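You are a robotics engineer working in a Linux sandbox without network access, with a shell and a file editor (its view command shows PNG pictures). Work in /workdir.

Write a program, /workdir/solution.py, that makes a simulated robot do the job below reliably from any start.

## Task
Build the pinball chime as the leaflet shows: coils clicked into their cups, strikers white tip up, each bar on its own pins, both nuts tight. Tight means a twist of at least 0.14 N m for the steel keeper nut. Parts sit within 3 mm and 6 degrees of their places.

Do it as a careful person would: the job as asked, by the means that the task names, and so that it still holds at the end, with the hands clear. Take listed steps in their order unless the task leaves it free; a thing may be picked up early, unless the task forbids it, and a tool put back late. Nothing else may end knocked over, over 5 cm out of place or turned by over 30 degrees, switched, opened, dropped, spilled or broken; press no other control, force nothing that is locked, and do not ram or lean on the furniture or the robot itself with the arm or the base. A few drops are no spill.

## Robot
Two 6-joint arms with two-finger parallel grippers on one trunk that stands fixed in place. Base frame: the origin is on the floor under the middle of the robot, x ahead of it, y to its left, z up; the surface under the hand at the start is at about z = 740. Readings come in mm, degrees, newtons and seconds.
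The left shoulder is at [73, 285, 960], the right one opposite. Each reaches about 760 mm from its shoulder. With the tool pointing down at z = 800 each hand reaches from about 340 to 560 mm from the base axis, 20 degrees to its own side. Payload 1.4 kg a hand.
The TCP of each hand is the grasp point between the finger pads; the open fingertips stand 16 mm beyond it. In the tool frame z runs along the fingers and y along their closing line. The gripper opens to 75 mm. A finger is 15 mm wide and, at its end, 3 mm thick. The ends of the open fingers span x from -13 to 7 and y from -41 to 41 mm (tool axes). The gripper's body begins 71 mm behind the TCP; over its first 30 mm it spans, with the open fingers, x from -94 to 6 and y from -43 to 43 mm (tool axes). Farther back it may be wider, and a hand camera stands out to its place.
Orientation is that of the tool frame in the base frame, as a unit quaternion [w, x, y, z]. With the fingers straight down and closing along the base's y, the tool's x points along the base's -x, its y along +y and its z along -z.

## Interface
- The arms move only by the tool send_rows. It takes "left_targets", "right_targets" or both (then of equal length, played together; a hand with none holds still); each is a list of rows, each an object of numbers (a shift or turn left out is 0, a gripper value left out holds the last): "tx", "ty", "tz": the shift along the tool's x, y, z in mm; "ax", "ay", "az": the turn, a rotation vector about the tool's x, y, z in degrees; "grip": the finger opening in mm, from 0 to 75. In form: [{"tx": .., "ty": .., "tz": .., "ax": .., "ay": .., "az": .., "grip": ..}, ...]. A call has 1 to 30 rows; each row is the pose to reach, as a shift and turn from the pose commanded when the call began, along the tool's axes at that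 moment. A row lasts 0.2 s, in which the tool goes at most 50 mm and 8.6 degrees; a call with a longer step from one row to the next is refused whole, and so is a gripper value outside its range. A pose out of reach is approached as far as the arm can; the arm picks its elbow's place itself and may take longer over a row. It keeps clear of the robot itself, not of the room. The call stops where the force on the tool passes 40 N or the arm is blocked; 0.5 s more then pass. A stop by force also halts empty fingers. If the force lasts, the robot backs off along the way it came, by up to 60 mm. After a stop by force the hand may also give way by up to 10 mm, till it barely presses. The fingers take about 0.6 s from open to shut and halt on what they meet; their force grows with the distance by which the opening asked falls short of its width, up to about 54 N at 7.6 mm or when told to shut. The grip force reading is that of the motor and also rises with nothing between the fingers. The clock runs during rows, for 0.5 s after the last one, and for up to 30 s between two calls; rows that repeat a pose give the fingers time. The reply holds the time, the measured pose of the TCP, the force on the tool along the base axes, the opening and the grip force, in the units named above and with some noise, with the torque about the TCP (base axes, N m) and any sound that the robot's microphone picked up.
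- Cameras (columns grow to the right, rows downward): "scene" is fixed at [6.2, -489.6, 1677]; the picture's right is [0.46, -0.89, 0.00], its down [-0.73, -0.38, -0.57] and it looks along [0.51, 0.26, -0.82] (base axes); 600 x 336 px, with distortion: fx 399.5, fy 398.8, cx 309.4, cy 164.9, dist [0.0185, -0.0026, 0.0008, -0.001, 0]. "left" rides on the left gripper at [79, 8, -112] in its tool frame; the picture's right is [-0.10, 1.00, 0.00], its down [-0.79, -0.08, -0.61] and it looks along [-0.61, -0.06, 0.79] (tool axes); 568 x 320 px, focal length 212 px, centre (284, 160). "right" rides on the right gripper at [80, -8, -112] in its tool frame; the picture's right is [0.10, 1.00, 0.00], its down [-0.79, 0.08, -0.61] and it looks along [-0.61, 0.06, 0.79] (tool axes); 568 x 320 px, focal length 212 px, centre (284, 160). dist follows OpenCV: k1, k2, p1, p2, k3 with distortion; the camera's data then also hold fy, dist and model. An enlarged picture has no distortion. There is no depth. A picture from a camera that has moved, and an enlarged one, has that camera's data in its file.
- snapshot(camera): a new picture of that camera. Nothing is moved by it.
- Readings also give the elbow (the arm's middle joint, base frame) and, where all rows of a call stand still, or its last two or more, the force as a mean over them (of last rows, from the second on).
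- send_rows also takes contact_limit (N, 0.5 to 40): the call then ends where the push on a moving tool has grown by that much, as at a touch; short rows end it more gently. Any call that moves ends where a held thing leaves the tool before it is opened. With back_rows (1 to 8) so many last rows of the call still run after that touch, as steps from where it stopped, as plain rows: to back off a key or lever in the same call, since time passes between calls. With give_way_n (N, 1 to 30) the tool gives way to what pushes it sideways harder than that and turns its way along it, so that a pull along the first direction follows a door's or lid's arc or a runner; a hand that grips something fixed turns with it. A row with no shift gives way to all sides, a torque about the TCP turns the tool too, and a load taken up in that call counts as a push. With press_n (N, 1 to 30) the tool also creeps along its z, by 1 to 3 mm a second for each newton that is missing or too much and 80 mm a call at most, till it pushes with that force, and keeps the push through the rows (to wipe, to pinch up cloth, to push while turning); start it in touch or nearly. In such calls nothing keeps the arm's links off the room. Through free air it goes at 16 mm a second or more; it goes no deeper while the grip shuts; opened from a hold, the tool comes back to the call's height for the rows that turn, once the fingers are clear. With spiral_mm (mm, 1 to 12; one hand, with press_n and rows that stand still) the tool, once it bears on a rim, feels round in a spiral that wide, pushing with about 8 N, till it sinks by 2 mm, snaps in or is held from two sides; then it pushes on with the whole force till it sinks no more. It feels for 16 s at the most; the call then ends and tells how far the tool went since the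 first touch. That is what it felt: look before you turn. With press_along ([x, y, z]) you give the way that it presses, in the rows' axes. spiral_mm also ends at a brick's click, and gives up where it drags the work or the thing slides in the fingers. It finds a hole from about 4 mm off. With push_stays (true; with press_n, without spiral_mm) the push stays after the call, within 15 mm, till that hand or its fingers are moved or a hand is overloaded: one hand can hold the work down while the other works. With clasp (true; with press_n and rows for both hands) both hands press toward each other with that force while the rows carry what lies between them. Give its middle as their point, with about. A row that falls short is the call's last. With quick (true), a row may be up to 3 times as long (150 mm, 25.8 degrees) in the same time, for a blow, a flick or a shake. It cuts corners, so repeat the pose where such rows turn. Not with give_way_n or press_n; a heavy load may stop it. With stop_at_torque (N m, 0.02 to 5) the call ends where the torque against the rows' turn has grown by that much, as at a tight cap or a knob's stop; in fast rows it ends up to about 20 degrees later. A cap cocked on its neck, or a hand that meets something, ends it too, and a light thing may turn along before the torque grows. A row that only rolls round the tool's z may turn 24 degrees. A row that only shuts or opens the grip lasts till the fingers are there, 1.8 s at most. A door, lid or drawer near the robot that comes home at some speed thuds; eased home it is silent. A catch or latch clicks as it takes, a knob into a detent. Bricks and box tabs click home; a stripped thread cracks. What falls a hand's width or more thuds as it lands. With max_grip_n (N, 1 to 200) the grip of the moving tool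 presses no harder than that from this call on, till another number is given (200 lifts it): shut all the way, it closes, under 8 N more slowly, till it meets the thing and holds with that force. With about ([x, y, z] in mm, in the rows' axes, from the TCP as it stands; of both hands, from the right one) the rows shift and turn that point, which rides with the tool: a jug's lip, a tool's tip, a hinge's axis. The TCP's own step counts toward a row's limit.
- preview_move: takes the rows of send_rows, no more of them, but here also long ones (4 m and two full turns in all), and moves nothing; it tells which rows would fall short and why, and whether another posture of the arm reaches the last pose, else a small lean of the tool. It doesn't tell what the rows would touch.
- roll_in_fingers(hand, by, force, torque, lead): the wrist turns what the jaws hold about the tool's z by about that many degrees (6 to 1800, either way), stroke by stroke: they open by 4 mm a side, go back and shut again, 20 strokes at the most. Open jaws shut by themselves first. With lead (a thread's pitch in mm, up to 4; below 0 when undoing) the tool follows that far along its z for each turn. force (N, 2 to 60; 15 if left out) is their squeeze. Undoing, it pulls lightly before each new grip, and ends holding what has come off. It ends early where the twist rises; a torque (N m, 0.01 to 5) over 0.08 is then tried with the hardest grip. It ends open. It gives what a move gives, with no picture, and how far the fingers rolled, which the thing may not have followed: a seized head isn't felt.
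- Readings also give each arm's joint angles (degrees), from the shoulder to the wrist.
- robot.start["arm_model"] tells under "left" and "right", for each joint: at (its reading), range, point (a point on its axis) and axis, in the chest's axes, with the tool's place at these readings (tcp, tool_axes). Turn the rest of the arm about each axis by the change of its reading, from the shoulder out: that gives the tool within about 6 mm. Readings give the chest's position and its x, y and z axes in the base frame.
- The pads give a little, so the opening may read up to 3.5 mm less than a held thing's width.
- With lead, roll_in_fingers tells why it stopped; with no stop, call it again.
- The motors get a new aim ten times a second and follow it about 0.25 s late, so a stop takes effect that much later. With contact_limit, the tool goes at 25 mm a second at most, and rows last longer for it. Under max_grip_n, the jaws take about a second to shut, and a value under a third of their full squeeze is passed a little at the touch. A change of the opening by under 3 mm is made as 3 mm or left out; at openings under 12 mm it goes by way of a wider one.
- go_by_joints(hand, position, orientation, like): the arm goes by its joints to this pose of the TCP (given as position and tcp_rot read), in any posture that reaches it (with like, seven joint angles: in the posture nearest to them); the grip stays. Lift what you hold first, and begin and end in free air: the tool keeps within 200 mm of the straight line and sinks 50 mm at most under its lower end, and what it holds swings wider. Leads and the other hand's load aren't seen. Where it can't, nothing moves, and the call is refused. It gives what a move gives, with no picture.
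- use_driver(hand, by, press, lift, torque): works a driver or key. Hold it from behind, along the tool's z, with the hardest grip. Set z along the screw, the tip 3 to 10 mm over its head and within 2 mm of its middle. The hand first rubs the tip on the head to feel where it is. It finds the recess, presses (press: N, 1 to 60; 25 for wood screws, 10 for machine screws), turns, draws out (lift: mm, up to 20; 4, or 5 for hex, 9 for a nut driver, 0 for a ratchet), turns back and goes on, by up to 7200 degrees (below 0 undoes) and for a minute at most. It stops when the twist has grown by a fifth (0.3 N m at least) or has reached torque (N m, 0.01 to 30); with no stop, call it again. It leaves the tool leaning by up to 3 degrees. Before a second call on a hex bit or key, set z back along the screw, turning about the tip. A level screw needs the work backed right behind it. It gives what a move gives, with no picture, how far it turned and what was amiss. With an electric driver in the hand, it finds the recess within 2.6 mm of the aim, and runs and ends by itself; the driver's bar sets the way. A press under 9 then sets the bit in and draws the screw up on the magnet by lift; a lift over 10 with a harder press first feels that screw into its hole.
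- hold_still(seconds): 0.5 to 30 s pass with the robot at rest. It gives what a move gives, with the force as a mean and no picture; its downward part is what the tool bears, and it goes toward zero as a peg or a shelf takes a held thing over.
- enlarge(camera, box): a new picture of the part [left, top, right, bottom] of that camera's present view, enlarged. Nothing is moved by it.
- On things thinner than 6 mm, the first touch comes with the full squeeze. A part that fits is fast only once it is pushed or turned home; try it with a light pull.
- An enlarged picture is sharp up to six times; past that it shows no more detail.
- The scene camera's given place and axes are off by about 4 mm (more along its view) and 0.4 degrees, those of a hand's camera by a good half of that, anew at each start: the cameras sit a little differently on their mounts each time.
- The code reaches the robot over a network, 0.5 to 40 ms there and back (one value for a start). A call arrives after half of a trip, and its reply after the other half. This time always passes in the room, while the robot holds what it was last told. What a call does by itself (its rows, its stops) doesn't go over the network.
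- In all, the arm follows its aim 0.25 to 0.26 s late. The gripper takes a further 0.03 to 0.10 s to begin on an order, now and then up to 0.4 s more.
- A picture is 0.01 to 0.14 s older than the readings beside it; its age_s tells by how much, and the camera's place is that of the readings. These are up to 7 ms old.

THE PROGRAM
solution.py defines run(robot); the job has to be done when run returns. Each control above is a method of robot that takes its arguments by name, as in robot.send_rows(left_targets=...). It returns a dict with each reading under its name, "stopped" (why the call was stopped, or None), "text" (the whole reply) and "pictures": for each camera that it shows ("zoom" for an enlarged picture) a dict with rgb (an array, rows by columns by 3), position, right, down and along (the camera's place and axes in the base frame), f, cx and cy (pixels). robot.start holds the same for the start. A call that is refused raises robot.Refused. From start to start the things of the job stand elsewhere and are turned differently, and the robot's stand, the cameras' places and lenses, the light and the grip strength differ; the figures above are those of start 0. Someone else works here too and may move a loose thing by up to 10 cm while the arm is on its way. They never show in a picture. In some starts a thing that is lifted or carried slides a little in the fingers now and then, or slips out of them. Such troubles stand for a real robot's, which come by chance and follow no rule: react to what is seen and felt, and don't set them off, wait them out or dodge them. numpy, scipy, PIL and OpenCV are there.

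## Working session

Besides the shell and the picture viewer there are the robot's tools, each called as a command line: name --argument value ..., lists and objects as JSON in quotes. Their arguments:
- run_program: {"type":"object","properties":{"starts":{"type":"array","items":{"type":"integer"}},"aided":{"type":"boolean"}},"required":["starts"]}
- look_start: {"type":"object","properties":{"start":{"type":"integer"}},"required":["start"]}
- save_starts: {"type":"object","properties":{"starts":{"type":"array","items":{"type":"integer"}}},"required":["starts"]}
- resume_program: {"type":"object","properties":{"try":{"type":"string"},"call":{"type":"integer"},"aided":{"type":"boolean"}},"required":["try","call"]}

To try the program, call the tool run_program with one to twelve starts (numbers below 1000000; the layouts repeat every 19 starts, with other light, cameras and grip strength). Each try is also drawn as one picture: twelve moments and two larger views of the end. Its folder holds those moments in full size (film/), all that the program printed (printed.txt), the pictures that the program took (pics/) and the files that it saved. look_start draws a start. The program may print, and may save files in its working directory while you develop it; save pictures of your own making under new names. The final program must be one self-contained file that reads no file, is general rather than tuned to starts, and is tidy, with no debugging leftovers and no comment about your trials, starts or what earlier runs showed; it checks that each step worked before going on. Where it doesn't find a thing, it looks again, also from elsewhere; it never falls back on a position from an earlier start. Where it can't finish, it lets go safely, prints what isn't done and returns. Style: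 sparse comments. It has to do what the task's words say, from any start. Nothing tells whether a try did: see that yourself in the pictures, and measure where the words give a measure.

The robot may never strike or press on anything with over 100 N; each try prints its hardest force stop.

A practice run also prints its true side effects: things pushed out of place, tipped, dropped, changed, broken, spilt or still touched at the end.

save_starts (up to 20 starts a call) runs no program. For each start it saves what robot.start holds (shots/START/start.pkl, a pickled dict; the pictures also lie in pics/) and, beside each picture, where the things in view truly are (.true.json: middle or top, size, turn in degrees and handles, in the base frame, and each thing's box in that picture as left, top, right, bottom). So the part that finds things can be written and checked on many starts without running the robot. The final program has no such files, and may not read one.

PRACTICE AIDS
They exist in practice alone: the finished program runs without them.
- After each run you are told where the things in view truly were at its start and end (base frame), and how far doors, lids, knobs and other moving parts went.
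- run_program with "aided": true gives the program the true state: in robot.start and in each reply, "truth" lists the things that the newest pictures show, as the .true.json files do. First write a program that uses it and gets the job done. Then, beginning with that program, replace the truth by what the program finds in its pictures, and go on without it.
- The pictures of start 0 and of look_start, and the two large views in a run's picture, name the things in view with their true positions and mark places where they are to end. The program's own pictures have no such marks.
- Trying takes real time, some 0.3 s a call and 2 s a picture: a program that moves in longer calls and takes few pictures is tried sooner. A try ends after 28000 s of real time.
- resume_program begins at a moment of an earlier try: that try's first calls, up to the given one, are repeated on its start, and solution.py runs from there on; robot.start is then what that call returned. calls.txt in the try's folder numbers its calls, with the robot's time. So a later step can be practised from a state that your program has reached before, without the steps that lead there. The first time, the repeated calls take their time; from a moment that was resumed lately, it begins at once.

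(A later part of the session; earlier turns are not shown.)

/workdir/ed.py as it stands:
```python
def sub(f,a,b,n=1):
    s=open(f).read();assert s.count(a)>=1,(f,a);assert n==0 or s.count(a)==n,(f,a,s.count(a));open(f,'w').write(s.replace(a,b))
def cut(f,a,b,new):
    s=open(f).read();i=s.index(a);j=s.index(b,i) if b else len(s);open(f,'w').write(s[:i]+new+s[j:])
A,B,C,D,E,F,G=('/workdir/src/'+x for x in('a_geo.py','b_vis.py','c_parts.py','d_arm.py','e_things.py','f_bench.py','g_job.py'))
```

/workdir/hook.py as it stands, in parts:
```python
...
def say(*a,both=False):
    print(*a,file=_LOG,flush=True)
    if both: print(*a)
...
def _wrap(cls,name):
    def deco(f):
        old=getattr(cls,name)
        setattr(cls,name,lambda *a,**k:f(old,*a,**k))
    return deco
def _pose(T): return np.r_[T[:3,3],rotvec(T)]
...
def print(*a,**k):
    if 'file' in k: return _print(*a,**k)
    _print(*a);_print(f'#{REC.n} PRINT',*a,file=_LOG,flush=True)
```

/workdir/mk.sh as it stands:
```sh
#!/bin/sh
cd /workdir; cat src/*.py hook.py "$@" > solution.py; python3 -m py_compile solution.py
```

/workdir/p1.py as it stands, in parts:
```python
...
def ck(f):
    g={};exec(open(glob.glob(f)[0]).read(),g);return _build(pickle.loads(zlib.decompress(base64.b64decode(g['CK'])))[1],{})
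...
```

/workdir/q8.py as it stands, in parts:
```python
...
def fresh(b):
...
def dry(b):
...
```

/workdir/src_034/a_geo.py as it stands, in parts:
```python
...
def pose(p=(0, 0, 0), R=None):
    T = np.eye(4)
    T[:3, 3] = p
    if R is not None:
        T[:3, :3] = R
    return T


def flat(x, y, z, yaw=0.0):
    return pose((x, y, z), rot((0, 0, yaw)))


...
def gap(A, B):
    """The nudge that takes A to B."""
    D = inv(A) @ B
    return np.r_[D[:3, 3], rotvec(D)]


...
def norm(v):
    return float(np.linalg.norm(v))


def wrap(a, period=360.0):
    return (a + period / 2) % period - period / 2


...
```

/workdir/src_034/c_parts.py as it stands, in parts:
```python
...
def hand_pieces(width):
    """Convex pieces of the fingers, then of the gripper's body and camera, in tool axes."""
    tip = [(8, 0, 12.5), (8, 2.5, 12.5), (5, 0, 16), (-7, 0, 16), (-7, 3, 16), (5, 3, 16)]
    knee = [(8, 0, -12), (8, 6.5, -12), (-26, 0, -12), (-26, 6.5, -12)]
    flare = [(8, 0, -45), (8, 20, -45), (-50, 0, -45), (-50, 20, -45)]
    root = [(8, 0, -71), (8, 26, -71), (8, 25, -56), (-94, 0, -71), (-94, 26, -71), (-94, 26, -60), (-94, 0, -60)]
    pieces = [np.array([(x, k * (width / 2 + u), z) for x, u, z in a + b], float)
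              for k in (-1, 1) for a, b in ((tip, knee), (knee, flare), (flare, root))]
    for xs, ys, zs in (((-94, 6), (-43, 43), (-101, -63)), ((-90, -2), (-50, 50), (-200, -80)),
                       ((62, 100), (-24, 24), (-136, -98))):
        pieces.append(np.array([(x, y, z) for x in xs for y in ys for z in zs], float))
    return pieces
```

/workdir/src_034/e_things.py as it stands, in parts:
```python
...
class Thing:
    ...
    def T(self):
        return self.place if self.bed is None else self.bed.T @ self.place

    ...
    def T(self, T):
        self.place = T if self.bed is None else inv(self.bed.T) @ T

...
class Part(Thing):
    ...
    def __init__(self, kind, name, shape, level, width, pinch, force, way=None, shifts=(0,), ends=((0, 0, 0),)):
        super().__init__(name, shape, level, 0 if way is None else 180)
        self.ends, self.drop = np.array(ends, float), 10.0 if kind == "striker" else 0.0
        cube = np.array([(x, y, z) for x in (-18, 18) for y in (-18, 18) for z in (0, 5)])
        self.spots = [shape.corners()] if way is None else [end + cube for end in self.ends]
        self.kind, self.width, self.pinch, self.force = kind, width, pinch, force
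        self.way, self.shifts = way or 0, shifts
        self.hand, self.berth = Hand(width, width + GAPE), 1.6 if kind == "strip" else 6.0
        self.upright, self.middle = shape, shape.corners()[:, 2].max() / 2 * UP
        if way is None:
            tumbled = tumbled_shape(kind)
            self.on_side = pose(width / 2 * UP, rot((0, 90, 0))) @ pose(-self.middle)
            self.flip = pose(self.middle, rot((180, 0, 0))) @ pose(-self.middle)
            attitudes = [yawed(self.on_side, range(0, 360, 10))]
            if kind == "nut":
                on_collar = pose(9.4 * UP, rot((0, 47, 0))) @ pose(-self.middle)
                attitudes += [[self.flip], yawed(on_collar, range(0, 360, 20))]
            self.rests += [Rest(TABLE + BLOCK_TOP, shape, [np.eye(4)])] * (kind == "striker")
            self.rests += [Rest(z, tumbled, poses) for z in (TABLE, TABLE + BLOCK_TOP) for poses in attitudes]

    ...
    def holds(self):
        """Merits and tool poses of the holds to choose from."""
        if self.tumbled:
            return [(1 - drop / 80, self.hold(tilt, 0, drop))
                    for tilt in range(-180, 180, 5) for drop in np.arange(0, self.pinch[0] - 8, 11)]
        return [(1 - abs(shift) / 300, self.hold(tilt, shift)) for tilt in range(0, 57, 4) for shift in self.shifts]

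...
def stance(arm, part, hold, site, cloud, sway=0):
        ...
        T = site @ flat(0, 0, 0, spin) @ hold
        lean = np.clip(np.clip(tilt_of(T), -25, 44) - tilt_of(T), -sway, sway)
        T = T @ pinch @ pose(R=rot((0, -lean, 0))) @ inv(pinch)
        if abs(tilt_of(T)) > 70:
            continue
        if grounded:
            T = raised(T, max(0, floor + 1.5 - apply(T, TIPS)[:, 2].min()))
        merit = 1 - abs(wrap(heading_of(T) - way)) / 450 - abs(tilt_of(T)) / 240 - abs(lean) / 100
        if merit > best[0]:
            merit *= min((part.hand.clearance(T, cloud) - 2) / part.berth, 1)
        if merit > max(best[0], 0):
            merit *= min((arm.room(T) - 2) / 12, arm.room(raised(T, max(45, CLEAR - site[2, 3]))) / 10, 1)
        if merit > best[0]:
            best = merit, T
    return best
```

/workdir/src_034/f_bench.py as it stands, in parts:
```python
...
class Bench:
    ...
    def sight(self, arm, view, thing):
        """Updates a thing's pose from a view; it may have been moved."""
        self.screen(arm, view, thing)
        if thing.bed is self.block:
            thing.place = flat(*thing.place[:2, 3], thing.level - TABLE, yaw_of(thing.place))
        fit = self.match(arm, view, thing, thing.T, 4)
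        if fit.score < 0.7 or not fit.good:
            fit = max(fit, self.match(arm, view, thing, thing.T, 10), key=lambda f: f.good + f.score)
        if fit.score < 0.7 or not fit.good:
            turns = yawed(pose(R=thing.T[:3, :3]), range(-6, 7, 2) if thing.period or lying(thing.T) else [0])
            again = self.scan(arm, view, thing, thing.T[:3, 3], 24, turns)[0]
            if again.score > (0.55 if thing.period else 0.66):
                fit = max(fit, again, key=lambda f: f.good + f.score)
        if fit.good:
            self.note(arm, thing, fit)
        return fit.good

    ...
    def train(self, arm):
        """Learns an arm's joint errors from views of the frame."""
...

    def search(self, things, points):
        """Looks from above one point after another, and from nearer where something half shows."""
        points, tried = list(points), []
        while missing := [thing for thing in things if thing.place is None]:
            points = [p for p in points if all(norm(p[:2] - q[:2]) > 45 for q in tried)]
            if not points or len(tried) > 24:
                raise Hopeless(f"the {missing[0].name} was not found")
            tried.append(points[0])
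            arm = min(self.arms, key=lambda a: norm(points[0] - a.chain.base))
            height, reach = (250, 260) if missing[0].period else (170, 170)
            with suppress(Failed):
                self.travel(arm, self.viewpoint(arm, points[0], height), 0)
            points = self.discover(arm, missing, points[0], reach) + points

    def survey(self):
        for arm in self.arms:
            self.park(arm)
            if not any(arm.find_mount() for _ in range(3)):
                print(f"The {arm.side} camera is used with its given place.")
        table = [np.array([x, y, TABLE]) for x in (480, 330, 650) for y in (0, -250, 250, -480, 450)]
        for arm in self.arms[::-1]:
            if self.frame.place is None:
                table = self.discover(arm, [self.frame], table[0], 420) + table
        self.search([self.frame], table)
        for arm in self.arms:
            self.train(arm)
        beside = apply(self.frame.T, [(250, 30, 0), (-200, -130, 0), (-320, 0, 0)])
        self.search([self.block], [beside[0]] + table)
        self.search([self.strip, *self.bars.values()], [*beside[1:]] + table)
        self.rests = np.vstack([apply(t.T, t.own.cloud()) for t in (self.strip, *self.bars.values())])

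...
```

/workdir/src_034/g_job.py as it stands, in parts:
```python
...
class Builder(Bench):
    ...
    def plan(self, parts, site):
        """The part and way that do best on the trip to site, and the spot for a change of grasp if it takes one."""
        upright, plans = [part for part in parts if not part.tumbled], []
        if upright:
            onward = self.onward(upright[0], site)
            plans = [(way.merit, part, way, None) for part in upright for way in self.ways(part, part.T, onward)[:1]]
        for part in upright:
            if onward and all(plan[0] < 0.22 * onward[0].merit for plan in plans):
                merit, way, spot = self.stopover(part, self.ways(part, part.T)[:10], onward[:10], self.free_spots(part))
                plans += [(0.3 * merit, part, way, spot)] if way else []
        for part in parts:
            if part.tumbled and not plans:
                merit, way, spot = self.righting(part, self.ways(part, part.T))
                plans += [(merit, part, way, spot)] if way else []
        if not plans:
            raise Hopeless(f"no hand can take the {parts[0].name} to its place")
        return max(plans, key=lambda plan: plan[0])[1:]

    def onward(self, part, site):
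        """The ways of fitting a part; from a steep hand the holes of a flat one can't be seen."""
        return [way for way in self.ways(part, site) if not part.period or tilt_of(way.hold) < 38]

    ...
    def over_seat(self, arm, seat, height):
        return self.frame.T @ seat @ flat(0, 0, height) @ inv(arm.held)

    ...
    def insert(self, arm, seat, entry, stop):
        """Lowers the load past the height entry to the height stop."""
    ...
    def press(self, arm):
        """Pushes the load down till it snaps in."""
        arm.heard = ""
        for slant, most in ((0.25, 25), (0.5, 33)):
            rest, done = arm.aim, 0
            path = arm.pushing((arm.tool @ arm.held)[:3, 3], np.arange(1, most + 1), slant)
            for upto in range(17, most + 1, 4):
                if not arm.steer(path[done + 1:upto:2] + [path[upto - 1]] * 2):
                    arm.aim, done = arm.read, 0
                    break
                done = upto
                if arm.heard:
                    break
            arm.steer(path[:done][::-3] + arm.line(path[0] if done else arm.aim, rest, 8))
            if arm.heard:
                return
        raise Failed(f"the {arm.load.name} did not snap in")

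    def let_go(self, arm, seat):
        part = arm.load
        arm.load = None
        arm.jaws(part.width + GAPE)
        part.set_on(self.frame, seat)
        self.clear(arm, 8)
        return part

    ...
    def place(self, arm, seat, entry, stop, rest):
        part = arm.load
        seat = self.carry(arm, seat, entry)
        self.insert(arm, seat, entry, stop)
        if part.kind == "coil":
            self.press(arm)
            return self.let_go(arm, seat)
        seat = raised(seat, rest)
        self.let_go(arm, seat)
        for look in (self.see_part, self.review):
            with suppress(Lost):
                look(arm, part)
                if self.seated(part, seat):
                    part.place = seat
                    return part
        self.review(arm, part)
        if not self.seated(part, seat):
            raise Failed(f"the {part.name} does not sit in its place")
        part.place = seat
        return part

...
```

```bash
cd /workdir; cat > tmp/dry.py <<'E'
import sys;sys.path.insert(0,'/workdir')
from q8 import *
from multiprocessing import Pool
L={}
for f in sorted(glob.glob('runs/02[68]_*/ck_*survey*')+glob.glob('runs/03[14]_*/ck_*survey*')): L[int(f.split('start')[1].split('/')[0])%19]=f
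def one(k): return f'{k:2d} '+dry(fresh(ck(L[k])))
if __name__=='__main__':
    for r in Pool(2).imap(one,[int(a) for a in sys.argv[1:]] or sorted(L)): print(r,flush=True)
E
cat > tmp/e.py <<'E'
import sys;sys.path.insert(0,'/workdir')
from ed import *
sub(C,"flare = [(8, 0, -45), (8, 20, -45), (-50, 0, -45), (-50, 20, -45)]","flare = [(8, 0, -45), (8, 20, -45), (-60, 0, -45), (-60, 20, -45)]")
sub(E,"for tilt in range(0, 57, 4) for shift","for tilt in range(0, 49, 4) for shift")
sub(G,"plan[0] < 0.22 * onward[0].merit","plan[0] < 0.3 * onward[0].merit")
sub(G,"plans += [(0.3 * merit, part, way, spot)]","plans += [(0.4 * merit, part, way, spot)]")
sub(G,"((0.25, 25), (0.5, 33))","((0.25, 25), (0.1, 33))")
sub(E,"        self.way, self.shifts = way or 0, shifts\n","        self.way, self.shifts, self.failures = way or 0, shifts, []\n")
sub(E,"""        if merit > best[0]:
            merit *= min((part.hand""","""        merit *= 0.5 ** sum(norm(gap(T, failure)) < 14 for failure in part.failures)
        if merit > best[0]:
            merit *= min((part.hand""")
sub(G,'''        self.insert(arm, seat, entry, stop)
        if part.kind == "coil":
            self.press(arm)
            return self.let_go(arm, seat)
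''','''        part.failures.append(self.over_seat(arm, seat, part.drop))
        self.insert(arm, seat, entry, stop)
        if part.kind == "coil":
            self.press(arm)
            return self.let_go(arm, seat)
''')
sub(F,'''    def search(self, things, points):''','''    def reconcile(self):
        """Corrects the arms' first joints so that both see the frame in the same place."""
        left, right = self.arms
        if left.anchor is not self.frame or right.anchor is not self.frame:
            return
        rays = [arm.anchor_place[:2] - arm.chain.base[:2] for arm in self.arms]
        J = np.array([(*np.radians((-y, x)), 2) for x, y in rays]).T * (1, -1)
        turns = np.linalg.lstsq(J, wrap(right.anchor_place - left.anchor_place) * (1, 1, 2), rcond=None)[0]
        if np.abs(turns).max() < 6:
            for arm, turn in zip(self.arms, turns):
                arm.errors[0] += turn * arm.chain.axes[0, 2]
                arm.anchor = None
            self.frame.T = flat(*right.chain.base, turns[1]) @ pose(-right.chain.base) @ self.frame.T

    def search(self, things, points):''')
sub(F,'''            self.train(arm)
        beside''','''            self.train(arm)
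        self.reconcile()
        beside''')
sub(F,"thing.T[:3, 3], 24, turns)[0]","thing.T[:3, 3], 36 if thing.period else 24, turns)[0]")
E
python3 tmp/e.py; sed -i 's/part.failures/part.tried/; s/self.failures/self.tried/; s/for failure in part.tried/for tried in part.tried/; s/gap(T, failure)/gap(T, tried)/' src/e_things.py src/g_job.py; grep -n "tried" src/e_things.py src/g_job.py; export OMP_NUM_THREADS=1 OPENBLAS_NUM_THREADS=1; timeout 570 python3 tmp/dry.py | sed 's/\[ */[/g; s/\. */ /g'
```

```text
src/e_things.py:57:        self.way, self.shifts, self.tried = way or 0, shifts, []
src/e_things.py:154:        merit *= 0.5 ** sum(norm(gap(T, tried)) < 14 for tried in part.tried)
src/g_job.py:412:        part.tried.append(self.over_seat(arm, seat, part.drop))
 0 r20:0 5 r20:0 6 r24:0 5 r16:0 7 r8:0 8 r4:0 9 l44:0 5>[390 -280 ]-178>r16:0 6 l48:0 1>[390 -280 ]-178>r4:0 7 l48:0 5>[380 -280 ]-179>r-0:0 8 r12:0 7 r28:0 7/r48,120 r4:0 9/r6,180
 1 r32:0 2 r32:0 3 r32:0 4 r32:0 6 r28:0 6 r20:0 6 l-0:0 9 l4:0 8 l12:0 8 l4:0 7 l40:0 6/l0,180 r24:0 8/r36,120
 2 r36:0 7>[390 0 ]0>l20:0 6 r32:0 7>[390 0 ]0>l20:0 6 r32:0 4 l44:0 5 r36:0 5 r32:0 6 l-0:0 9 l8:0 8 l20:0 7 l16:0 6 l40:0 6/l6,180 r36:0 7/l42,100
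 3 r36:0 7>[400 0 ]0>l20:0 6 r32:0 8>[400 0 ]0>l20:0 6 r48:0 4 l44:0 5 r40:0 5 r36:0 5 l12:0 8 l8:0 9 l16:0 8 l12:0 6 l36:0 7/l6,180 r36:0 7/l42,100
 4 r44:0 7>[430 -60 ]-6>l20:0 6 r36:0 7>[430 -60 ]-6>l20:0 6 r32:0 4 r44:0 5 r36:0 5 r32:0 6 l16:0 7 l4:0 9 l16:0 7 l8:0 6 l40:0 7/l6,180 r36:0 7/l48,120
 5 r32:0 8>[360 60 ]6>l20:0 6 r32:0 8>[360 60 ]6>l12:0 6 r28:0 5 l48:0 5 r32:0 5 r24:0 6 l-0:0 9 l8:0 9 l16:0 8 l24:0 5 l32:0 7/l12,180 r24:0 8/r36,120
 6 r32:0 8>[380 0 ]-0>l20:0 6 r32:0 8>[380 0 ]-0>l12:0 6 r32:0 4 l48:0 5 r32:0 6 r28:0 6 l12:0 8 l12:0 8 l20:0 7 l24:0 5 l40:0 6/l12,180 r28:0 7/r48,120
 7 r32:0 8>[380 0 ]0>l20:0 6 r28:0 8>[380 0 ]0>l20:0 5 r32:0 4 r40:0 5 r44:0 5 r32:0 6 l-0:0 9 l-0:0 8 l20:0 7 l4:0 7 l36:0 7/l0,180 r36:0 7/l42,100
 8 r32:0 8>[380 0 ]0>l20:0 6 r28:0 8>[380 0 ]0>l12:0 6 r32:0 4 l44:0 5 r36:0 5 r32:0 6 l-0:0 9 l4:0 8 l16:0 7 l12:0 6 l32:0 7/l6,180 r32:0 7/l48,120
 9 r28:0 3 r24:0 5 r28:0 5 r32:0 6 r28:0 6 r20:0 6 l-0:0 9 l-0:0 9 l12:0 8 l4:0 7 l36:0 7/l0,180 r24:0 8/r36,120
10 r20:0 5 r12:0 6 r24:0 5 r16:0 7 r12:0 7 r4:0 8 l-0:0 9 l-0:0 8 l12:0 8 l4:0 7 r28:0 7/l0,180 r12:0 8/r12,180
11 r44:0 7>[400 0 ]0>l20:0 6 r40:0 7>[400 0 ]0>l20:0 6 r48:0 4 l48:0 5 r40:0 5 r32:0 6 l-0:0 9 l8:0 8 l16:0 7 l12:0 6 l36:0 7/l6,180 r36:0 7/l42,100
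12 r28:0 5 r24:0 5 r28:0 5 r32:0 6 r24:0 6 r20:0 6 l-0:0 9 l4:0 9 l16:0 7 l8:0 6 l36:0 7/l6,180 r20:0 8/r48,140
13 r48:0 5(5s)>[410 260 ]26>l20:0 6 l48:0 6>[410 260 ]26>l4:0 7 r28:0 5 l44:0 5 r32:0 6 r24:0 6 l-0:0 9 l4:0 8 l12:0 8 l8:0 6 l32:0 7/l6,180 r24:0 8/l42,120
14 r40:0 7>[390 20 ]2>l20:0 6 r36:0 7>[390 20 ]2>l20:0 5 r32:0 4 l48:0 5 r44:0 5 r32:0 6 l-0:0 9 l8:0 9 l20:0 7 l16:0 6 l36:0 7/l6,180 r36:0 7/l42,100
15 r28:0 8>[360 60 ]6>l20:0 6 r28:0 2 r28:0 5 l44:0 5 r28:0 6 r24:0 6 l-0:0 9 l4:0 8 l16:0 8 l12:0 6 l36:0 7/l6,180 r24:0 8/r42,120
16 r36:0 7>[350 0 ]0>l20:0 5 r28:0 4 r32:0 4 r32:0 6 r28:0 6 r24:0 6 l-0:0 9 l8:0 9 l20:0 7 l12:0 6 l44:0 6/l6,180 r24:0 8/r36,120
17 r28:0 8>[380 20 ]2>l20:0 6 r28:0 8>[380 20 ]2>l20:0 6 r28:0 5 l40:0 5 r36:0 5 r32:0 6 l-0:0 9 l4:0 9 l16:0 8 l12:0 6 l32:0 7/l6,180 r32:0 7/l48,120
18 r28:0 3 r28:0 5 r28:0 5 r32:0 6 r28:0 6 r20:0 6 l4:0 8 l-0:0 9 l8:0 8 l-0:0 7 l32:0 7/l0,180 r24:0 8/l36,120
```

```bash
cd /workdir; cat >> hook.py <<'E'
@_wrap(Bench,'reconcile')
def _(old,s):
    pre=[a.anchor_place for a in s.arms];e=[a.errors[0] for a in s.arms];old(s)
    say('RECONCILE',pre,'->',_pose(s.frame.T)[[0,1,5]],[round(a.errors[0]-x,2) for a,x in zip(s.arms,e)],[(t['centre'],t['yaw']) for t in REC.truth if 'frame' in t['name']])
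E
./mk.sh e16.py; cat > rs.sh <<'E'
#!/bin/sh
# short story of a run
for d in /workdir/runs/$1*; do echo "== ${d##*/}"; grep "${2:-RECONCILE\|PRINT\|DROPPED\|stopped\|short by}" $d/log.txt | sed 's/  */ /g; s/array//g; s/np.float64//g; s/ p=\[.*q=\[[^]]*\]//; s/send_rows . [0-9]*r \[[^]]*\]//' | cut -c1-${3:-150} | head -${4:-14}; done
E
chmod +x rs.sh
```

```text
(no output)
```

run_program --starts '[153,157,160,162,165,167]' --aided true

```text
start 153: the program ran to its end; ended at 545 s after 461 calls; force stops 0; side effects: none; picture: runs/038_start153/film.png
truly, at the start (base frame, mm): chime frame middle [466.0, 74.0, 784.0], turned -78.0 degrees; chime striker middle [549.0, -115.0, 773.0], turned -76.0 degrees; long chime bar middle [436.0, 284.0, 756.0], turned -97.0 degrees; chime striker middle [564.0, -175.0, 773.0], turned -76.0 degrees; medium chime bar middle [453.0, 415.0, 756.0], turned -97.0 degrees; chime striker middle [579.0, -235.0, 773.0], turned -76.0 degrees; short chime bar middle [444.0, 349.0, 756.0], turned -97.0 degrees; red keeper strip middle [297.0, 202.0, 756.0], turned -78.0 degrees; chime coil middle [614.0, -96.0, 781.0], turned -76.0 degrees; chime coil middle [630.0, -159.0, 781.0], turned -76.0 degrees; chime coil middle [645.0, -221.0, 781.0], turned -76.0 degrees; steel keeper nut middle [492.0, -157.0, 768.0], turned -76.0 degrees; steel keeper nut middle [509.0, -225.0, 768.0], turned -76.0 degrees; keeper rest middle [297.0, 202.0, 747.0], turned 12.0 degrees; chime bar rest middle [444.0, 349.0, 747.0], turned -97.0 degrees; chime parts block middle [564.0, -175.0, 750.0], turned -76.0 degrees
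truly, at the end (base frame, mm): chime frame middle [466.0, 74.0, 784.0], turned -78.0 degrees; chime striker middle [549.0, -115.0, 773.0], turned -76.0 degrees; long chime bar middle [436.0, 284.0, 756.0], turned -97.0 degrees; chime striker middle [482.0, 19.0, 774.0], turned 95.0 degrees; medium chime bar middle [453.0, 415.0, 756.0], turned -97.0 degrees; chime striker middle [579.0, -235.0, 773.0], turned -76.0 degrees; short chime bar middle [444.0, 349.0, 756.0], turned -97.0 degrees; red keeper strip middle [297.0, 202.0, 756.0], turned -78.0 degrees; chime coil middle [617.0, -96.0, 781.0], turned -78.0 degrees; chime coil middle [481.0, 20.0, 766.0], turned -46.0 degrees; chime coil middle [645.0, -221.0, 781.0], turned -76.0 degrees; steel keeper nut middle [528.0, -151.0, 771.0], turned -39.0 degrees; steel keeper nut middle [509.0, -225.0, 768.0], turned -76.0 degrees; chime parts block middle [564.0, -175.0, 750.0], turned -76.0 degrees; keeper rest middle [297.0, 202.0, 747.0], turned 12.0 degrees; chime bar rest middle [444.0, 349.0, 747.0], turned -97.0 degrees
Trying again: the coil was lost from sight.
RECOVERED coil [([481.0, 20.0, 766.0], 0)]
RECOVERED striker [([482.0, 19.0, 774.0], 0)]
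nut FAILED the nut was not found

start 157: the program ran to its end; ended at 668 s after 555 calls; force stops 0; side effects: none; picture: runs/038_start157/film.png
truly, at the start (base frame, mm): chime frame middle [487.0, 80.0, 784.0], turned -95.0 degrees; chime striker middle [524.0, -99.0, 773.0], turned -78.0 degrees; long chime bar middle [497.0, 362.0, 756.0], turned -55.0 degrees; chime striker middle [536.0, -160.0, 773.0], turned -78.0 degrees; medium chime bar middle [420.0, 470.0, 756.0], turned -55.0 degrees; chime striker middle [549.0, -220.0, 773.0], turned -78.0 degrees; short chime bar middle [459.0, 416.0, 756.0], turned -55.0 degrees; red keeper strip middle [333.0, 240.0, 756.0], turned -84.0 degrees; chime coil middle [590.0, -83.0, 781.0], turned -78.0 degrees; chime coil middle [603.0, -146.0, 781.0], turned -78.0 degrees; chime coil middle [616.0, -209.0, 781.0], turned -78.0 degrees; steel keeper nut middle [466.0, -138.0, 768.0], turned -78.0 degrees; steel keeper nut middle [480.0, -207.0, 768.0], turned -78.0 degrees; keeper rest middle [333.0, 240.0, 747.0], turned 6.0 degrees; chime bar rest middle [459.0, 416.0, 747.0], turned -55.0 degrees; chime parts block middle [536.0, -160.0, 750.0], turned -78.0 degrees
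truly, at the end (base frame, mm): chime frame middle [487.0, 80.0, 784.0], turned -95.0 degrees; chime striker middle [524.0, -99.0, 773.0], turned -78.0 degrees; long chime bar middle [497.0, 362.0, 756.0], turned -55.0 degrees; chime striker middle [487.0, 23.0, 774.0], turned -134.0 degrees; medium chime bar middle [420.0, 470.0, 756.0], turned -55.0 degrees; chime striker middle [549.0, -220.0, 773.0], turned -78.0 degrees; short chime bar middle [459.0, 416.0, 756.0], turned -55.0 degrees; red keeper strip middle [333.0, 240.0, 756.0], turned -84.0 degrees; chime coil middle [590.0, -83.0, 781.0], turned -78.0 degrees; chime coil middle [487.0, 23.0, 766.0], turned -107.0 degrees; chime coil middle [616.0, -209.0, 781.0], turned -78.0 degrees; steel keeper nut middle [358.0, 47.0, 747.0], turned 43.0 degrees; steel keeper nut middle [480.0, -207.0, 768.0], turned -79.0 degrees; keeper rest middle [333.0, 240.0, 747.0], turned 6.0 degrees; chime parts block middle [536.0, -160.0, 750.0], turned -78.0 degrees; chime bar rest middle [459.0, 416.0, 747.0], turned -55.0 degrees
RECOVERED coil [([487.0, 23.0, 766.0], 0)]
RECOVERED striker [([487.0, 23.0, 774.0], 0)]
RECOVERED nut [([358.0, 47.0, 747.0], 0)]

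start 160: the program ran to its end; ended at 651 s after 508 calls; force stops 0; side effects: none; picture: runs/038_start160/film.png
truly, at the start (base frame, mm): chime frame middle [502.0, 103.0, 784.0], turned -80.0 degrees; chime striker middle [536.0, -98.0, 773.0], turned -85.0 degrees; long chime bar middle [446.0, 328.0, 756.0], turned -114.0 degrees; chime striker middle [542.0, -160.0, 773.0], turned -85.0 degrees; medium chime bar middle [499.0, 449.0, 756.0], turned -114.0 degrees; chime striker middle [548.0, -222.0, 773.0], turned -85.0 degrees; short chime bar middle [472.0, 388.0, 756.0], turned -114.0 degrees; red keeper strip middle [332.0, 238.0, 756.0], turned -78.0 degrees; chime coil middle [604.0, -90.0, 781.0], turned -85.0 degrees; chime coil middle [610.0, -154.0, 781.0], turned -85.0 degrees; chime coil middle [616.0, -217.0, 781.0], turned -85.0 degrees; steel keeper nut middle [474.0, -131.0, 768.0], turned -85.0 degrees; steel keeper nut middle [480.0, -201.0, 768.0], turned -85.0 degrees; keeper rest middle [332.0, 238.0, 747.0], turned 12.0 degrees; chime bar rest middle [472.0, 388.0, 747.0], turned -114.0 degrees
truly, at the end (base frame, mm): chime frame middle [502.0, 103.0, 784.0], turned -80.0 degrees; chime striker middle [536.0, -98.0, 773.0], turned -85.0 degrees; long chime bar middle [446.0, 328.0, 756.0], turned -114.0 degrees; chime striker middle [298.0, 212.0, 746.0], turned -141.0 degrees; medium chime bar middle [499.0, 449.0, 756.0], turned -114.0 degrees; chime striker middle [548.0, -222.0, 773.0], turned -85.0 degrees; short chime bar middle [472.0, 388.0, 756.0], turned -114.0 degrees; red keeper strip middle [332.0, 238.0, 756.0], turned -78.0 degrees; chime coil middle [604.0, -90.0, 781.0], turned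 -85.0 degrees; chime coil middle [515.0, 48.0, 766.0], turned -42.0 degrees; chime coil middle [616.0, -217.0, 781.0], turned -85.0 degrees; steel keeper nut middle [480.0, -201.0, 768.0], turned -85.0 degrees; chime parts block middle [542.0, -160.0, 750.0], turned -85.0 degrees; keeper rest middle [332.0, 238.0, 747.0], turned 12.0 degrees; chime bar rest middle [472.0, 388.0, 747.0], turned -114.0 degrees
RECOVERED coil [([515.0, 48.0, 766.0], 0)]
Trying again: the striker did not get down to the table.
Trying again: the striker did not get down to the table.
Trying again: the striker did not get down to the table.
Trying again: the striker did not get down to the table.
Trying again: the striker did not get down to the table.
Trying again: the striker did not get down to the table.
Trying again: the way is blocked.
striker FAILED the way is blocked
nut FAILED the nut was not found

start 162: the program ran to its end; ended at 356 s after 330 calls; force stops 1, the hardest at 40 N; side effects: none; picture: runs/038_start162/film.png
truly, at the start (base frame, mm): chime frame middle [421.0, 25.0, 784.0], turned -75.0 degrees; chime striker middle [468.0, -168.0, 773.0], turned -82.0 degrees; long chime bar middle [432.0, 282.0, 756.0], turned -96.0 degrees; chime striker middle [477.0, -230.0, 773.0], turned -82.0 degrees; medium chime bar middle [445.0, 414.0, 756.0], turned -96.0 degrees; chime striker middle [485.0, -291.0, 773.0], turned -82.0 degrees; short chime bar middle [438.0, 348.0, 756.0], turned -96.0 degrees; red keeper strip middle [262.0, 167.0, 756.0], turned -78.0 degrees; chime coil middle [535.0, -157.0, 781.0], turned -82.0 degrees; chime coil middle [544.0, -220.0, 781.0], turned -82.0 degrees; chime coil middle [553.0, -284.0, 781.0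], turned -82.0 degrees; steel keeper nut middle [407.0, -204.0, 768.0], turned -82.0 degrees; steel keeper nut middle [417.0, -273.0, 768.0], turned -82.0 degrees; keeper rest middle [262.0, 167.0, 747.0], turned 12.0 degrees; chime bar rest middle [438.0, 348.0, 747.0], turned -96.0 degrees; chime leaflet middle [713.0, 114.0, 873.0], turned -80.0 degrees
truly, at the end (base frame, mm): chime frame middle [421.0, 25.0, 784.0], turned -75.0 degrees; chime striker middle [468.0, -168.0, 773.0], turned -82.0 degrees; long chime bar middle [432.0, 282.0, 756.0], turned -96.0 degrees; chime striker middle [477.0, -230.0, 773.0], turned -82.0 degrees; medium chime bar middle [445.0, 414.0, 756.0], turned -96.0 degrees; chime striker middle [485.0, -291.0, 773.0], turned -82.0 degrees; short chime bar middle [438.0, 348.0, 756.0], turned -96.0 degrees; red keeper strip middle [262.0, 167.0, 756.0], turned -78.0 degrees; chime coil middle [490.0, -188.0, 781.0], turned -88.0 degrees; chime coil middle [439.0, -28.0, 766.0], turned -77.0 degrees; chime coil middle [553.0, -284.0, 781.0], turned -82.0 degrees; steel keeper nut middle [406.0, -203.0, 770.0], turned -114.0 degrees; steel keeper nut middle [417.0, -273.0, 768.0], turned -82.0 degrees; chime parts block middle [477.0, -230.0, 750.0], turned -82.0 degrees; keeper rest middle [262.0, 167.0, 747.0], turned 12.0 degrees; chime bar rest middle [438.0, 348.0, 747.0], turned -96.0 degrees
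RECOVERED coil [([439.0, -28.0, 766.0], 0)]
striker FAILED the striker was not found
nut FAILED the nut was lost from sight

start 165: the program ran to its end; ended at 723 s after 588 calls; force stops 0; side effects: none; picture: runs/038_start165/film.png
truly, at the start (base frame, mm): chime frame middle [481.0, 88.0, 784.0], turned -85.0 degrees; chime striker middle [524.0, -99.0, 773.0], turned -78.0 degrees; long chime bar middle [481.0, 347.0, 756.0], turned -96.0 degrees; chime striker middle [536.0, -160.0, 773.0], turned -78.0 degrees; medium chime bar middle [495.0, 478.0, 756.0], turned -96.0 degrees; chime striker middle [549.0, -220.0, 773.0], turned -78.0 degrees; short chime bar middle [488.0, 412.0, 756.0], turned -96.0 degrees; red keeper strip middle [332.0, 238.0, 756.0], turned -78.0 degrees; chime coil middle [590.0, -83.0, 781.0], turned -78.0 degrees; chime coil middle [603.0, -146.0, 781.0], turned -78.0 degrees; chime coil middle [616.0, -209.0, 781.0], turned -78.0 degrees; steel keeper nut middle [466.0, -138.0, 768.0], turned -78.0 degrees; steel keeper nut middle [480.0, -207.0, 768.0], turned -78.0 degrees; keeper rest middle [332.0, 238.0, 747.0], turned 12.0 degrees; chime bar rest middle [488.0, 412.0, 747.0], turned -96.0 degrees; chime parts block middle [536.0, -160.0, 750.0], turned -78.0 degrees
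truly, at the end (base frame, mm): chime frame middle [481.0, 88.0, 784.0], turned -85.0 degrees; long chime bar middle [481.0, 347.0, 756.0], turned -96.0 degrees; chime striker middle [490.0, 32.0, 774.0], turned -166.0 degrees; medium chime bar middle [495.0, 478.0, 756.0], turned -96.0 degrees; chime striker middle [549.0, -220.0, 773.0], turned -78.0 degrees; short chime bar middle [488.0, 412.0, 756.0], turned -96.0 degrees; red keeper strip middle [332.0, 238.0, 756.0], turned -78.0 degrees; chime coil middle [590.0, -83.0, 781.0], turned -78.0 degrees; chime coil middle [489.0, 32.0, 766.0], turned -66.0 degrees; chime coil middle [616.0, -209.0, 781.0], turned -78.0 degrees; steel keeper nut middle [367.0, 44.0, 747.0], turned -46.0 degrees; steel keeper nut middle [480.0, -207.0, 768.0], turned -78.0 degrees; keeper rest middle [332.0, 238.0, 747.0], turned 12.0 degrees; chime parts block middle [536.0, -160.0, 750.0], turned -78.0 degrees; chime bar rest middle [488.0, 412.0, 747.0], turned -96.0 degrees; chime leaflet middle [786.0, 169.0, 873.0], turned -75.0 degrees
RECOVERED coil [([489.0, 32.0, 766.0], 0)]
RECOVERED striker [([490.0, 32.0, 774.0], 0)]
RECOVERED nut [([367.0, 44.0, 747.0], 0)]

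start 167: the program ran to its end; ended at 125 s after 117 calls; force stops 0; side effects: ch block is still touched; picture: runs/038_start167/film.png
truly, at the start (base frame, mm): chime frame middle [483.0, 88.0, 784.0], turned -83.0 degrees; chime striker middle [524.0, -99.0, 773.0], turned -78.0 degrees; long chime bar middle [457.0, 332.0, 756.0], turned -91.0 degrees; chime striker middle [536.0, -159.0, 773.0], turned -78.0 degrees; medium chime bar middle [460.0, 464.0, 756.0], turned -91.0 degrees; chime striker middle [549.0, -220.0, 773.0], turned -78.0 degrees; short chime bar middle [458.0, 398.0, 756.0], turned -91.0 degrees; red keeper strip middle [332.0, 238.0, 756.0], turned -78.0 degrees; chime coil middle [590.0, -83.0, 781.0], turned -78.0 degrees; chime coil middle [603.0, -146.0, 781.0], turned -78.0 degrees; chime coil middle [616.0, -208.0, 781.0], turned -78.0 degrees; steel keeper nut middle [466.0, -138.0, 768.0], turned -78.0 degrees; steel keeper nut middle [480.0, -207.0, 768.0], turned -78.0 degrees; keeper rest middle [332.0, 238.0, 747.0], turned 12.0 degrees; chime bar rest middle [458.0, 398.0, 747.0], turned -91.0 degrees; chime parts block middle [536.0, -159.0, 750.0], turned -78.0 degrees
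truly, at the end (base frame, mm): chime frame middle [483.0, 88.0, 784.0], turned -83.0 degrees; chime striker middle [523.0, -97.0, 773.0], turned -73.0 degrees; long chime bar middle [457.0, 332.0, 756.0], turned -91.0 degrees; chime striker middle [537.0, -158.0, 773.0], turned -79.0 degrees; medium chime bar middle [460.0, 464.0, 756.0], turned -91.0 degrees; chime striker middle [549.0, -219.0, 773.0], turned -78.0 degrees; short chime bar middle [458.0, 398.0, 756.0], turned -91.0 degrees; red keeper strip middle [332.0, 238.0, 756.0], turned -78.0 degrees; chime coil middle [590.0, -82.0, 781.0], turned -78.0 degrees; chime coil middle [539.0, -112.0, 781.0], turned -73.0 degrees; chime coil middle [616.0, -207.0, 781.0], turned -78.0 degrees; steel keeper nut middle [441.0, -134.0, 771.0], turned 6.0 degrees; steel keeper nut middle [480.0, -206.0, 768.0], turned -78.0 degrees; chime parts block middle [536.0, -158.0, 750.0], turned -78.0 degrees; keeper rest middle [332.0, 238.0, 747.0], turned 12.0 degrees; chime bar rest middle [458.0, 398.0, 747.0], turned -91.0 degrees
coil FAILED the coil was lost from sight
striker FAILED the striker was lost from sight
nut FAILED the nut was lost from sight
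```

```bash
cd /workdir; ./rs.sh 038 RECONCILE 200; f(){ sed 's/  */ /g; s/array//g; s/send_rows//; s/ M=\[[^]]*\]//' runs/038_start$1/log.txt | grep -v " wait\|^ File\|^ [a-z]"; }; echo == 167; f 167 | awk '/CHECKPOINT/,0' | cut -c1-170 | head -32; echo == 162;  f 162 | awk '/RECOVERED coil/,0' | cut -c1-200 | head -32
```

```text
== 038_start153
RECONCILE [([477.02, 69.76, -78.58]), ([462.27, 77.7 , -78. ])] -> [473.92 65.37 -79.71] [(0.7), (-1.81)] [([466.0, 74.0, 784.0], -78.0)]
== 038_start157
RECONCILE [([483.36, 81.89, -93.58]), ([492.38, 90.17, -93.54])] -> [489.07 94.1 -93. ] [(-1.53), (0.47)] [([487.0, 80.0, 784.0], -95.0)]
== 038_start160
RECONCILE [([499.47, 107.12, -80.27]), ([490.43, 108.74, -79.86])] -> [497.17 102.29 -80.78] [(0.7), (-0.94)] [([502.0, 103.0, 784.0], -80.0)]
== 038_start162
RECONCILE [([428.46, 28.03, -74.29]), ([418.14, 24.79, -74.26])] -> [422.85 18.85 -75.14] [(1.23), (-0.79)] [([421.0, 25.0, 784.0], -75.0)]
== 038_start165
RECONCILE [([486.61, 85.26, -85.56]), ([478.2 , 91.71, -84.91])] -> [485.55 84.09 -86.03] [(0.23), (-1.1)] [([481.0, 88.0, 784.0], -85.0)]
== 038_start167
RECONCILE [([477.18, 87.66, -83.21]), ([482.28, 85.12, -83.14])] -> [477.58 89.72 -82.58] [(-0.29), (0.6)] [([483.0, 88.0, 784.0], -83.0)]
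== 167
CHECKPOINT 74 survey t 69.3 real 61 {'': 14, 'hold_still': 6, 'enlarge': 10, 'snapshot': 4}
 #76 TRUTH chime coil [ 541. -128. 781.] -79.0 0
 #79 r sees parts block 0.64 n=428 d=[-1.88 0.14 -2.02 0.13 -0.09 -0.02] at [ 531.48 -163.11 738.31 -0.05 -0.2 -78.38]
 #79 MISSED coil [(0.04, 123), (0.03, 124), (0.07, 114), (0.04, 119), (0.09, 123), (0.04, 118), (0.04, 114), (0.11, 121)]
 #82 r sees parts block 0.64 n=429 d=[ 0.01 -0.01 -0.02 0.04 -0.03 -0.02] at [ 531.36 -163.23 738.84 -0.01 -0.24 -78.42]
 #82 MISSED coil [(0.04, 124), (0.04, 123), (0.06, 114), (0.04, 119), (0.09, 123), (0.04, 114), (0.11, 121), (0.05, 124)]
Traceback (most recent call last):
<run_path>.Lost: the coil was lost from sight

#82 PRINT coil FAILED the coil was lost from sight
 #86 r sees parts block 0.84 n=523 d=[-1.14 -0.85 0.52 -0.28 0.23 0.18] at [ 530.69 -162.34 739.64 -0.05 0.09 -78.33]
 #86 r sees striker 0.76 n=67 d=[-0.01 -0.2 0.09 -0.03 0. 0. ] at [ 530.5 -162.37 744.73 -0.07 0.11 -78.33]
 #90 r sees parts block 0.84 n=592 d=[ 0.14 0.16 -0.5 0.12 0.01 0.05] at [ 530.94 -162.63 739.42 0.07 -0. -78.32]
 #90 r sees striker 0.82 n=67 d=[ 0.01 0.01 0.08 -0.02 -0.02 0. ] at [ 530.75 -162.67 744.5 0.04 -0. -78.32]
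 #94 r sees parts block 0.85 n=578 d=[-0.75 -0.2 -1.03 -0.04 -0.04 -0.09] at [ 530.72 -162.18 738.93 0.04 -0.04 -78.45]
 #94 r sees striker 0.85 n=67 d=[ 0.02 0.08 -0.01 -0.02 -0.03 0. ] at [ 530.61 -162.22 743.92 -0. -0.06 -78.45]
 #98 r sees parts block 0.84 n=580 d=[ 0.11 0.32 -0.95 0.05 -0.04 0.02] at [ 530.99 -162.42 738.59 0.08 -0.11 -78.45]
 #98 r sees striker 0.82 n=67 d=[ 0.01 -0.07 0.03 -0.03 -0.02 0. ] at [ 530.82 -162.48 743.62 0.04 -0.1 -78.45]
 #102 r sees parts block 0.85 n=579 d=[ 0.75 -0.22 -0.91 -0.13 -0.04 -0.01] at [ 530.98 -163.1 738.44 0. -0.08 -78.44]
 #102 r sees striker 0.85 n=67 d=[ 0. -0.02 0.02 -0.03 -0.03 0. ] at [ 530.79 -163.16 743.46 -0.04 -0.08 -78.44]
 #106 r sees parts block 0.84 n=574 d=[ 0.14 0.55 -1.05 0.1 0.1 0.01] at [ 531.4 -163.1 738.15 0.16 -0.06 -78.42]
 #106 r sees striker 0.85 n=67 d=[ 0.04 -0.01 0.02 -0.03 -0.05 0. ] at [ 531.2 -163.22 743.17 0.11 -0.09 -78.42]
 #108 TRUTH chime coil [ 541. -122. 781.] -73.0 0
 #109 TRUTH chime coil [ 538. -112. 781.] -73.0 0
 #109 t=116.4  r 2r [ 0. 0. 0. 0. 0. 0. 39.] p=[553.2, -151.6, 784.0] F=[0.9, 1.3, 0.3] w=39.1 gf=0.0 q=[16.9, 58.4, 0.0, 61.9, 42.6, 90.7, 1.2] ["right hand out of reach
Traceback (most recent call last):
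== 162
RECOVERED coil [([439.0, -28.0, 766.0], 0)]
#157 PRINT RECOVERED coil [([439.0, -28.0, 766.0], 0)]
 #162 r sees parts block 0.80 n=473 d=[ 1.25 -2.51 -0.81 -0.43 -0.08 0.14] at [ 470.01 -239.98 739.4 -0.27 0.19 -82.7 ]
 #162 r sees striker 0.80 n=67 d=[ 0. -0.15 0.04 -0.03 -0.01 0. ] at [ 469.89 -240. 744.44 -0.3 0.21 -82.7 ]
 #166 r sees parts block 0.80 n=553 d=[ 0.26 0.03 -0.07 -0.08 0.14 -0.01] at [ 470.51 -240.18 739.62 -0.18 0.28 -82.7 ]
 #166 r sees striker 0.80 n=67 d=[ 0.02 -0.08 0.08 -0.03 -0.01 -0. ] at [ 470.31 -240.24 744.7 -0.2 0.29 -82.7 ]
 #170 r sees parts block 0.84 n=503 d=[-0.93 -0.14 -0.31 -0.03 -0.07 0.16] at [ 470.66 -239.45 739.6 -0.19 0.18 -82.55]
 #170 r sees striker 0.85 n=67 d=[-0.03 0.04 0.12 -0.05 0. -0. ] at [ 470.49 -239.47 744.71 -0.22 0.22 -82.55]
 #174 r sees parts block 0.84 n=500 d=[-0.25 -0.03 -0.08 0.04 -0.04 0.04] at [ 470.86 -239.38 739.7 -0.14 0.08 -82.54]
 #174 r sees striker 0.87 n=67 d=[ 0.01 0.07 0.09 -0.03 -0.04 -0. ] at [ 470.75 -239.4 744.79 -0.2 0.07 -82.54]
 #178 r sees parts block 0.85 n=507 d=[ 0.32 -0.03 0.1 -0.07 -0.02 -0.07] at [ 471.1 -239.71 739.91 -0.17 0.09 -82.6 ]
 #178 r sees striker 0.84 n=67 d=[ 0.03 -0.03 0.11 -0.03 -0.06 0. ] at [ 470.97 -239.76 745.03 -0.24 0.07 -82.6 ]
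 #182 r sees parts block 0.81 n=519 d=[-0.05 -0.17 0.11 0.08 0.07 0.02] at [ 471.04 -239.71 740.04 -0.04 0.07 -82.59]
 #182 r sees striker 0.90 n=23 d=[-0.21 0.14 0.01 -0. -0.07 -0. ] at [ 471.01 -239.54 745.06 -0.1 0.01 -82.59]
 #185 t=202.6  r 10r [ 7.8 -25.6 2.8 -9.7 39.4 0.2] p=[481.1, -228.4, 897.7] F=[4.6, 1.6, -0.4] w=9.9 gf=26.2 q=[9.2, 55.2, 0.0, 43.1, 85.7, 88.7, -0.8] ['right hand out of reach, approached as far as
 #186 t=204.1  r 2r [ 0. 0. 0. 0. 0. 0. 31.] p=[482.6, -227.5, 898.3] F=[-3.3, -0.3, -0.9] w=31.0 gf=0.1 q=[9.3, 55.3, 0.0, 42.8, 85.5, 88.7, -0.7] ['heard: thud']
DROPPED striker
CHECKPOINT 186 drop t 204.1 real 168 {'': 61, 'hold_still': 19, 'enlarge': 22, 'snapshot': 8}
 #196 CANDS striker 170 ['0.81/0.30 l0 [ 471. -240. 773.]', '0.64/0.40 l90 [377. -83. 745.]', '0.65/0.05 l90 [ 553. -303. 766.]', '0.58/0.00 l0 [ 541. -293. 789.]'] truth []
 #196 discover ['striker'] ['0.64/0.40', '0.81/0.30', '0.39/0.22', '0.32/0.21', '0.41/0.21', '0.75/0.20', '0.43/0.17', '0.32/0.13'] []
 #205 CANDS striker 170 ['0.76/0.62 l0 [ 470. -244. 787.]', '0.66/0.58 l90 [ 675. -111. 745.]', '0.89/0.33 l0 [ 473. -243. 773.]', '0.58/0.57 l90 [649. -98. 745.]'] truth []
 #208 CANDS striker 18 ['0.80/0.28 l0 [ 471. -239. 773.]', '0.60/0.45 l0 [ 466. -240. 786.]'] truth [([477.0, -230.0, 773.0], 0)]
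 #212 CANDS striker 18 ['0.58/0.53 l91 [654. -95. 744.]'] truth []
 #215 CANDS striker 18 ['0.60/0.55 l90 [654. -95. 746.]', '0.58/0.55 l90 [655. -95. 745.]', '0.57/0.25 l0 [ 664. -117. 767.]', '0.57/0.23 l0 [ 663. -118. 768.]'] truth []
 #215 discover ['striker'] ['0.76/0.62', '0.66/0.58', '0.58/0.57', '0.59/0.56', '0.58/0.55', '0.60/0.55', '0.58/0.53', '0.60/0.51'] []
 #225 CANDS striker 170 ['0.66/0.26 l0 [ 468. -298. 788.]', '0.60/0.17 l90 [ 553. -295. 766.]'] truth []
 #225 discover ['striker'] ['0.36/0.34', '0.42/0.34', '0.38/0.30', '0.66/0.26', '0.36/0.21', '0.60/0.17', '0.38/0.14', '0.78/0.09'] []
 #234 CANDS striker 170 ['0.76/0.30 l0 [ 460. -178. 788.]', '0.60/0.43 l0 [379. -85. 768.]', '0.61/0.42 l0 [ 468. -235. 788.]', '0.72/0.26 l0 [ 473. -239. 773.]'] truth []
 #237 CANDS striker 18 [] truth []
 #241 CANDS striker 18 ['0.61/0.46 l0 [ 466. -241. 787.]', '0.81/0.26 l0 [ 471. -241. 773.]'] truth [([477.0, -230.0, 773.0], 0)]
 #241 discover ['striker'] ['0.51/0.48', '0.61/0.46', '0.57/0.44', '0.60/0.43', '0.46/0.43', '0.61/0.42', '0.46/0.42', '0.48/0.39'] []
 #252 CANDS striker 170 ['0.60/0.59 l90 [ 502. -451. 744.]', '0.78/0.27 l0 [ 470. -242. 773.]'] truth []
```

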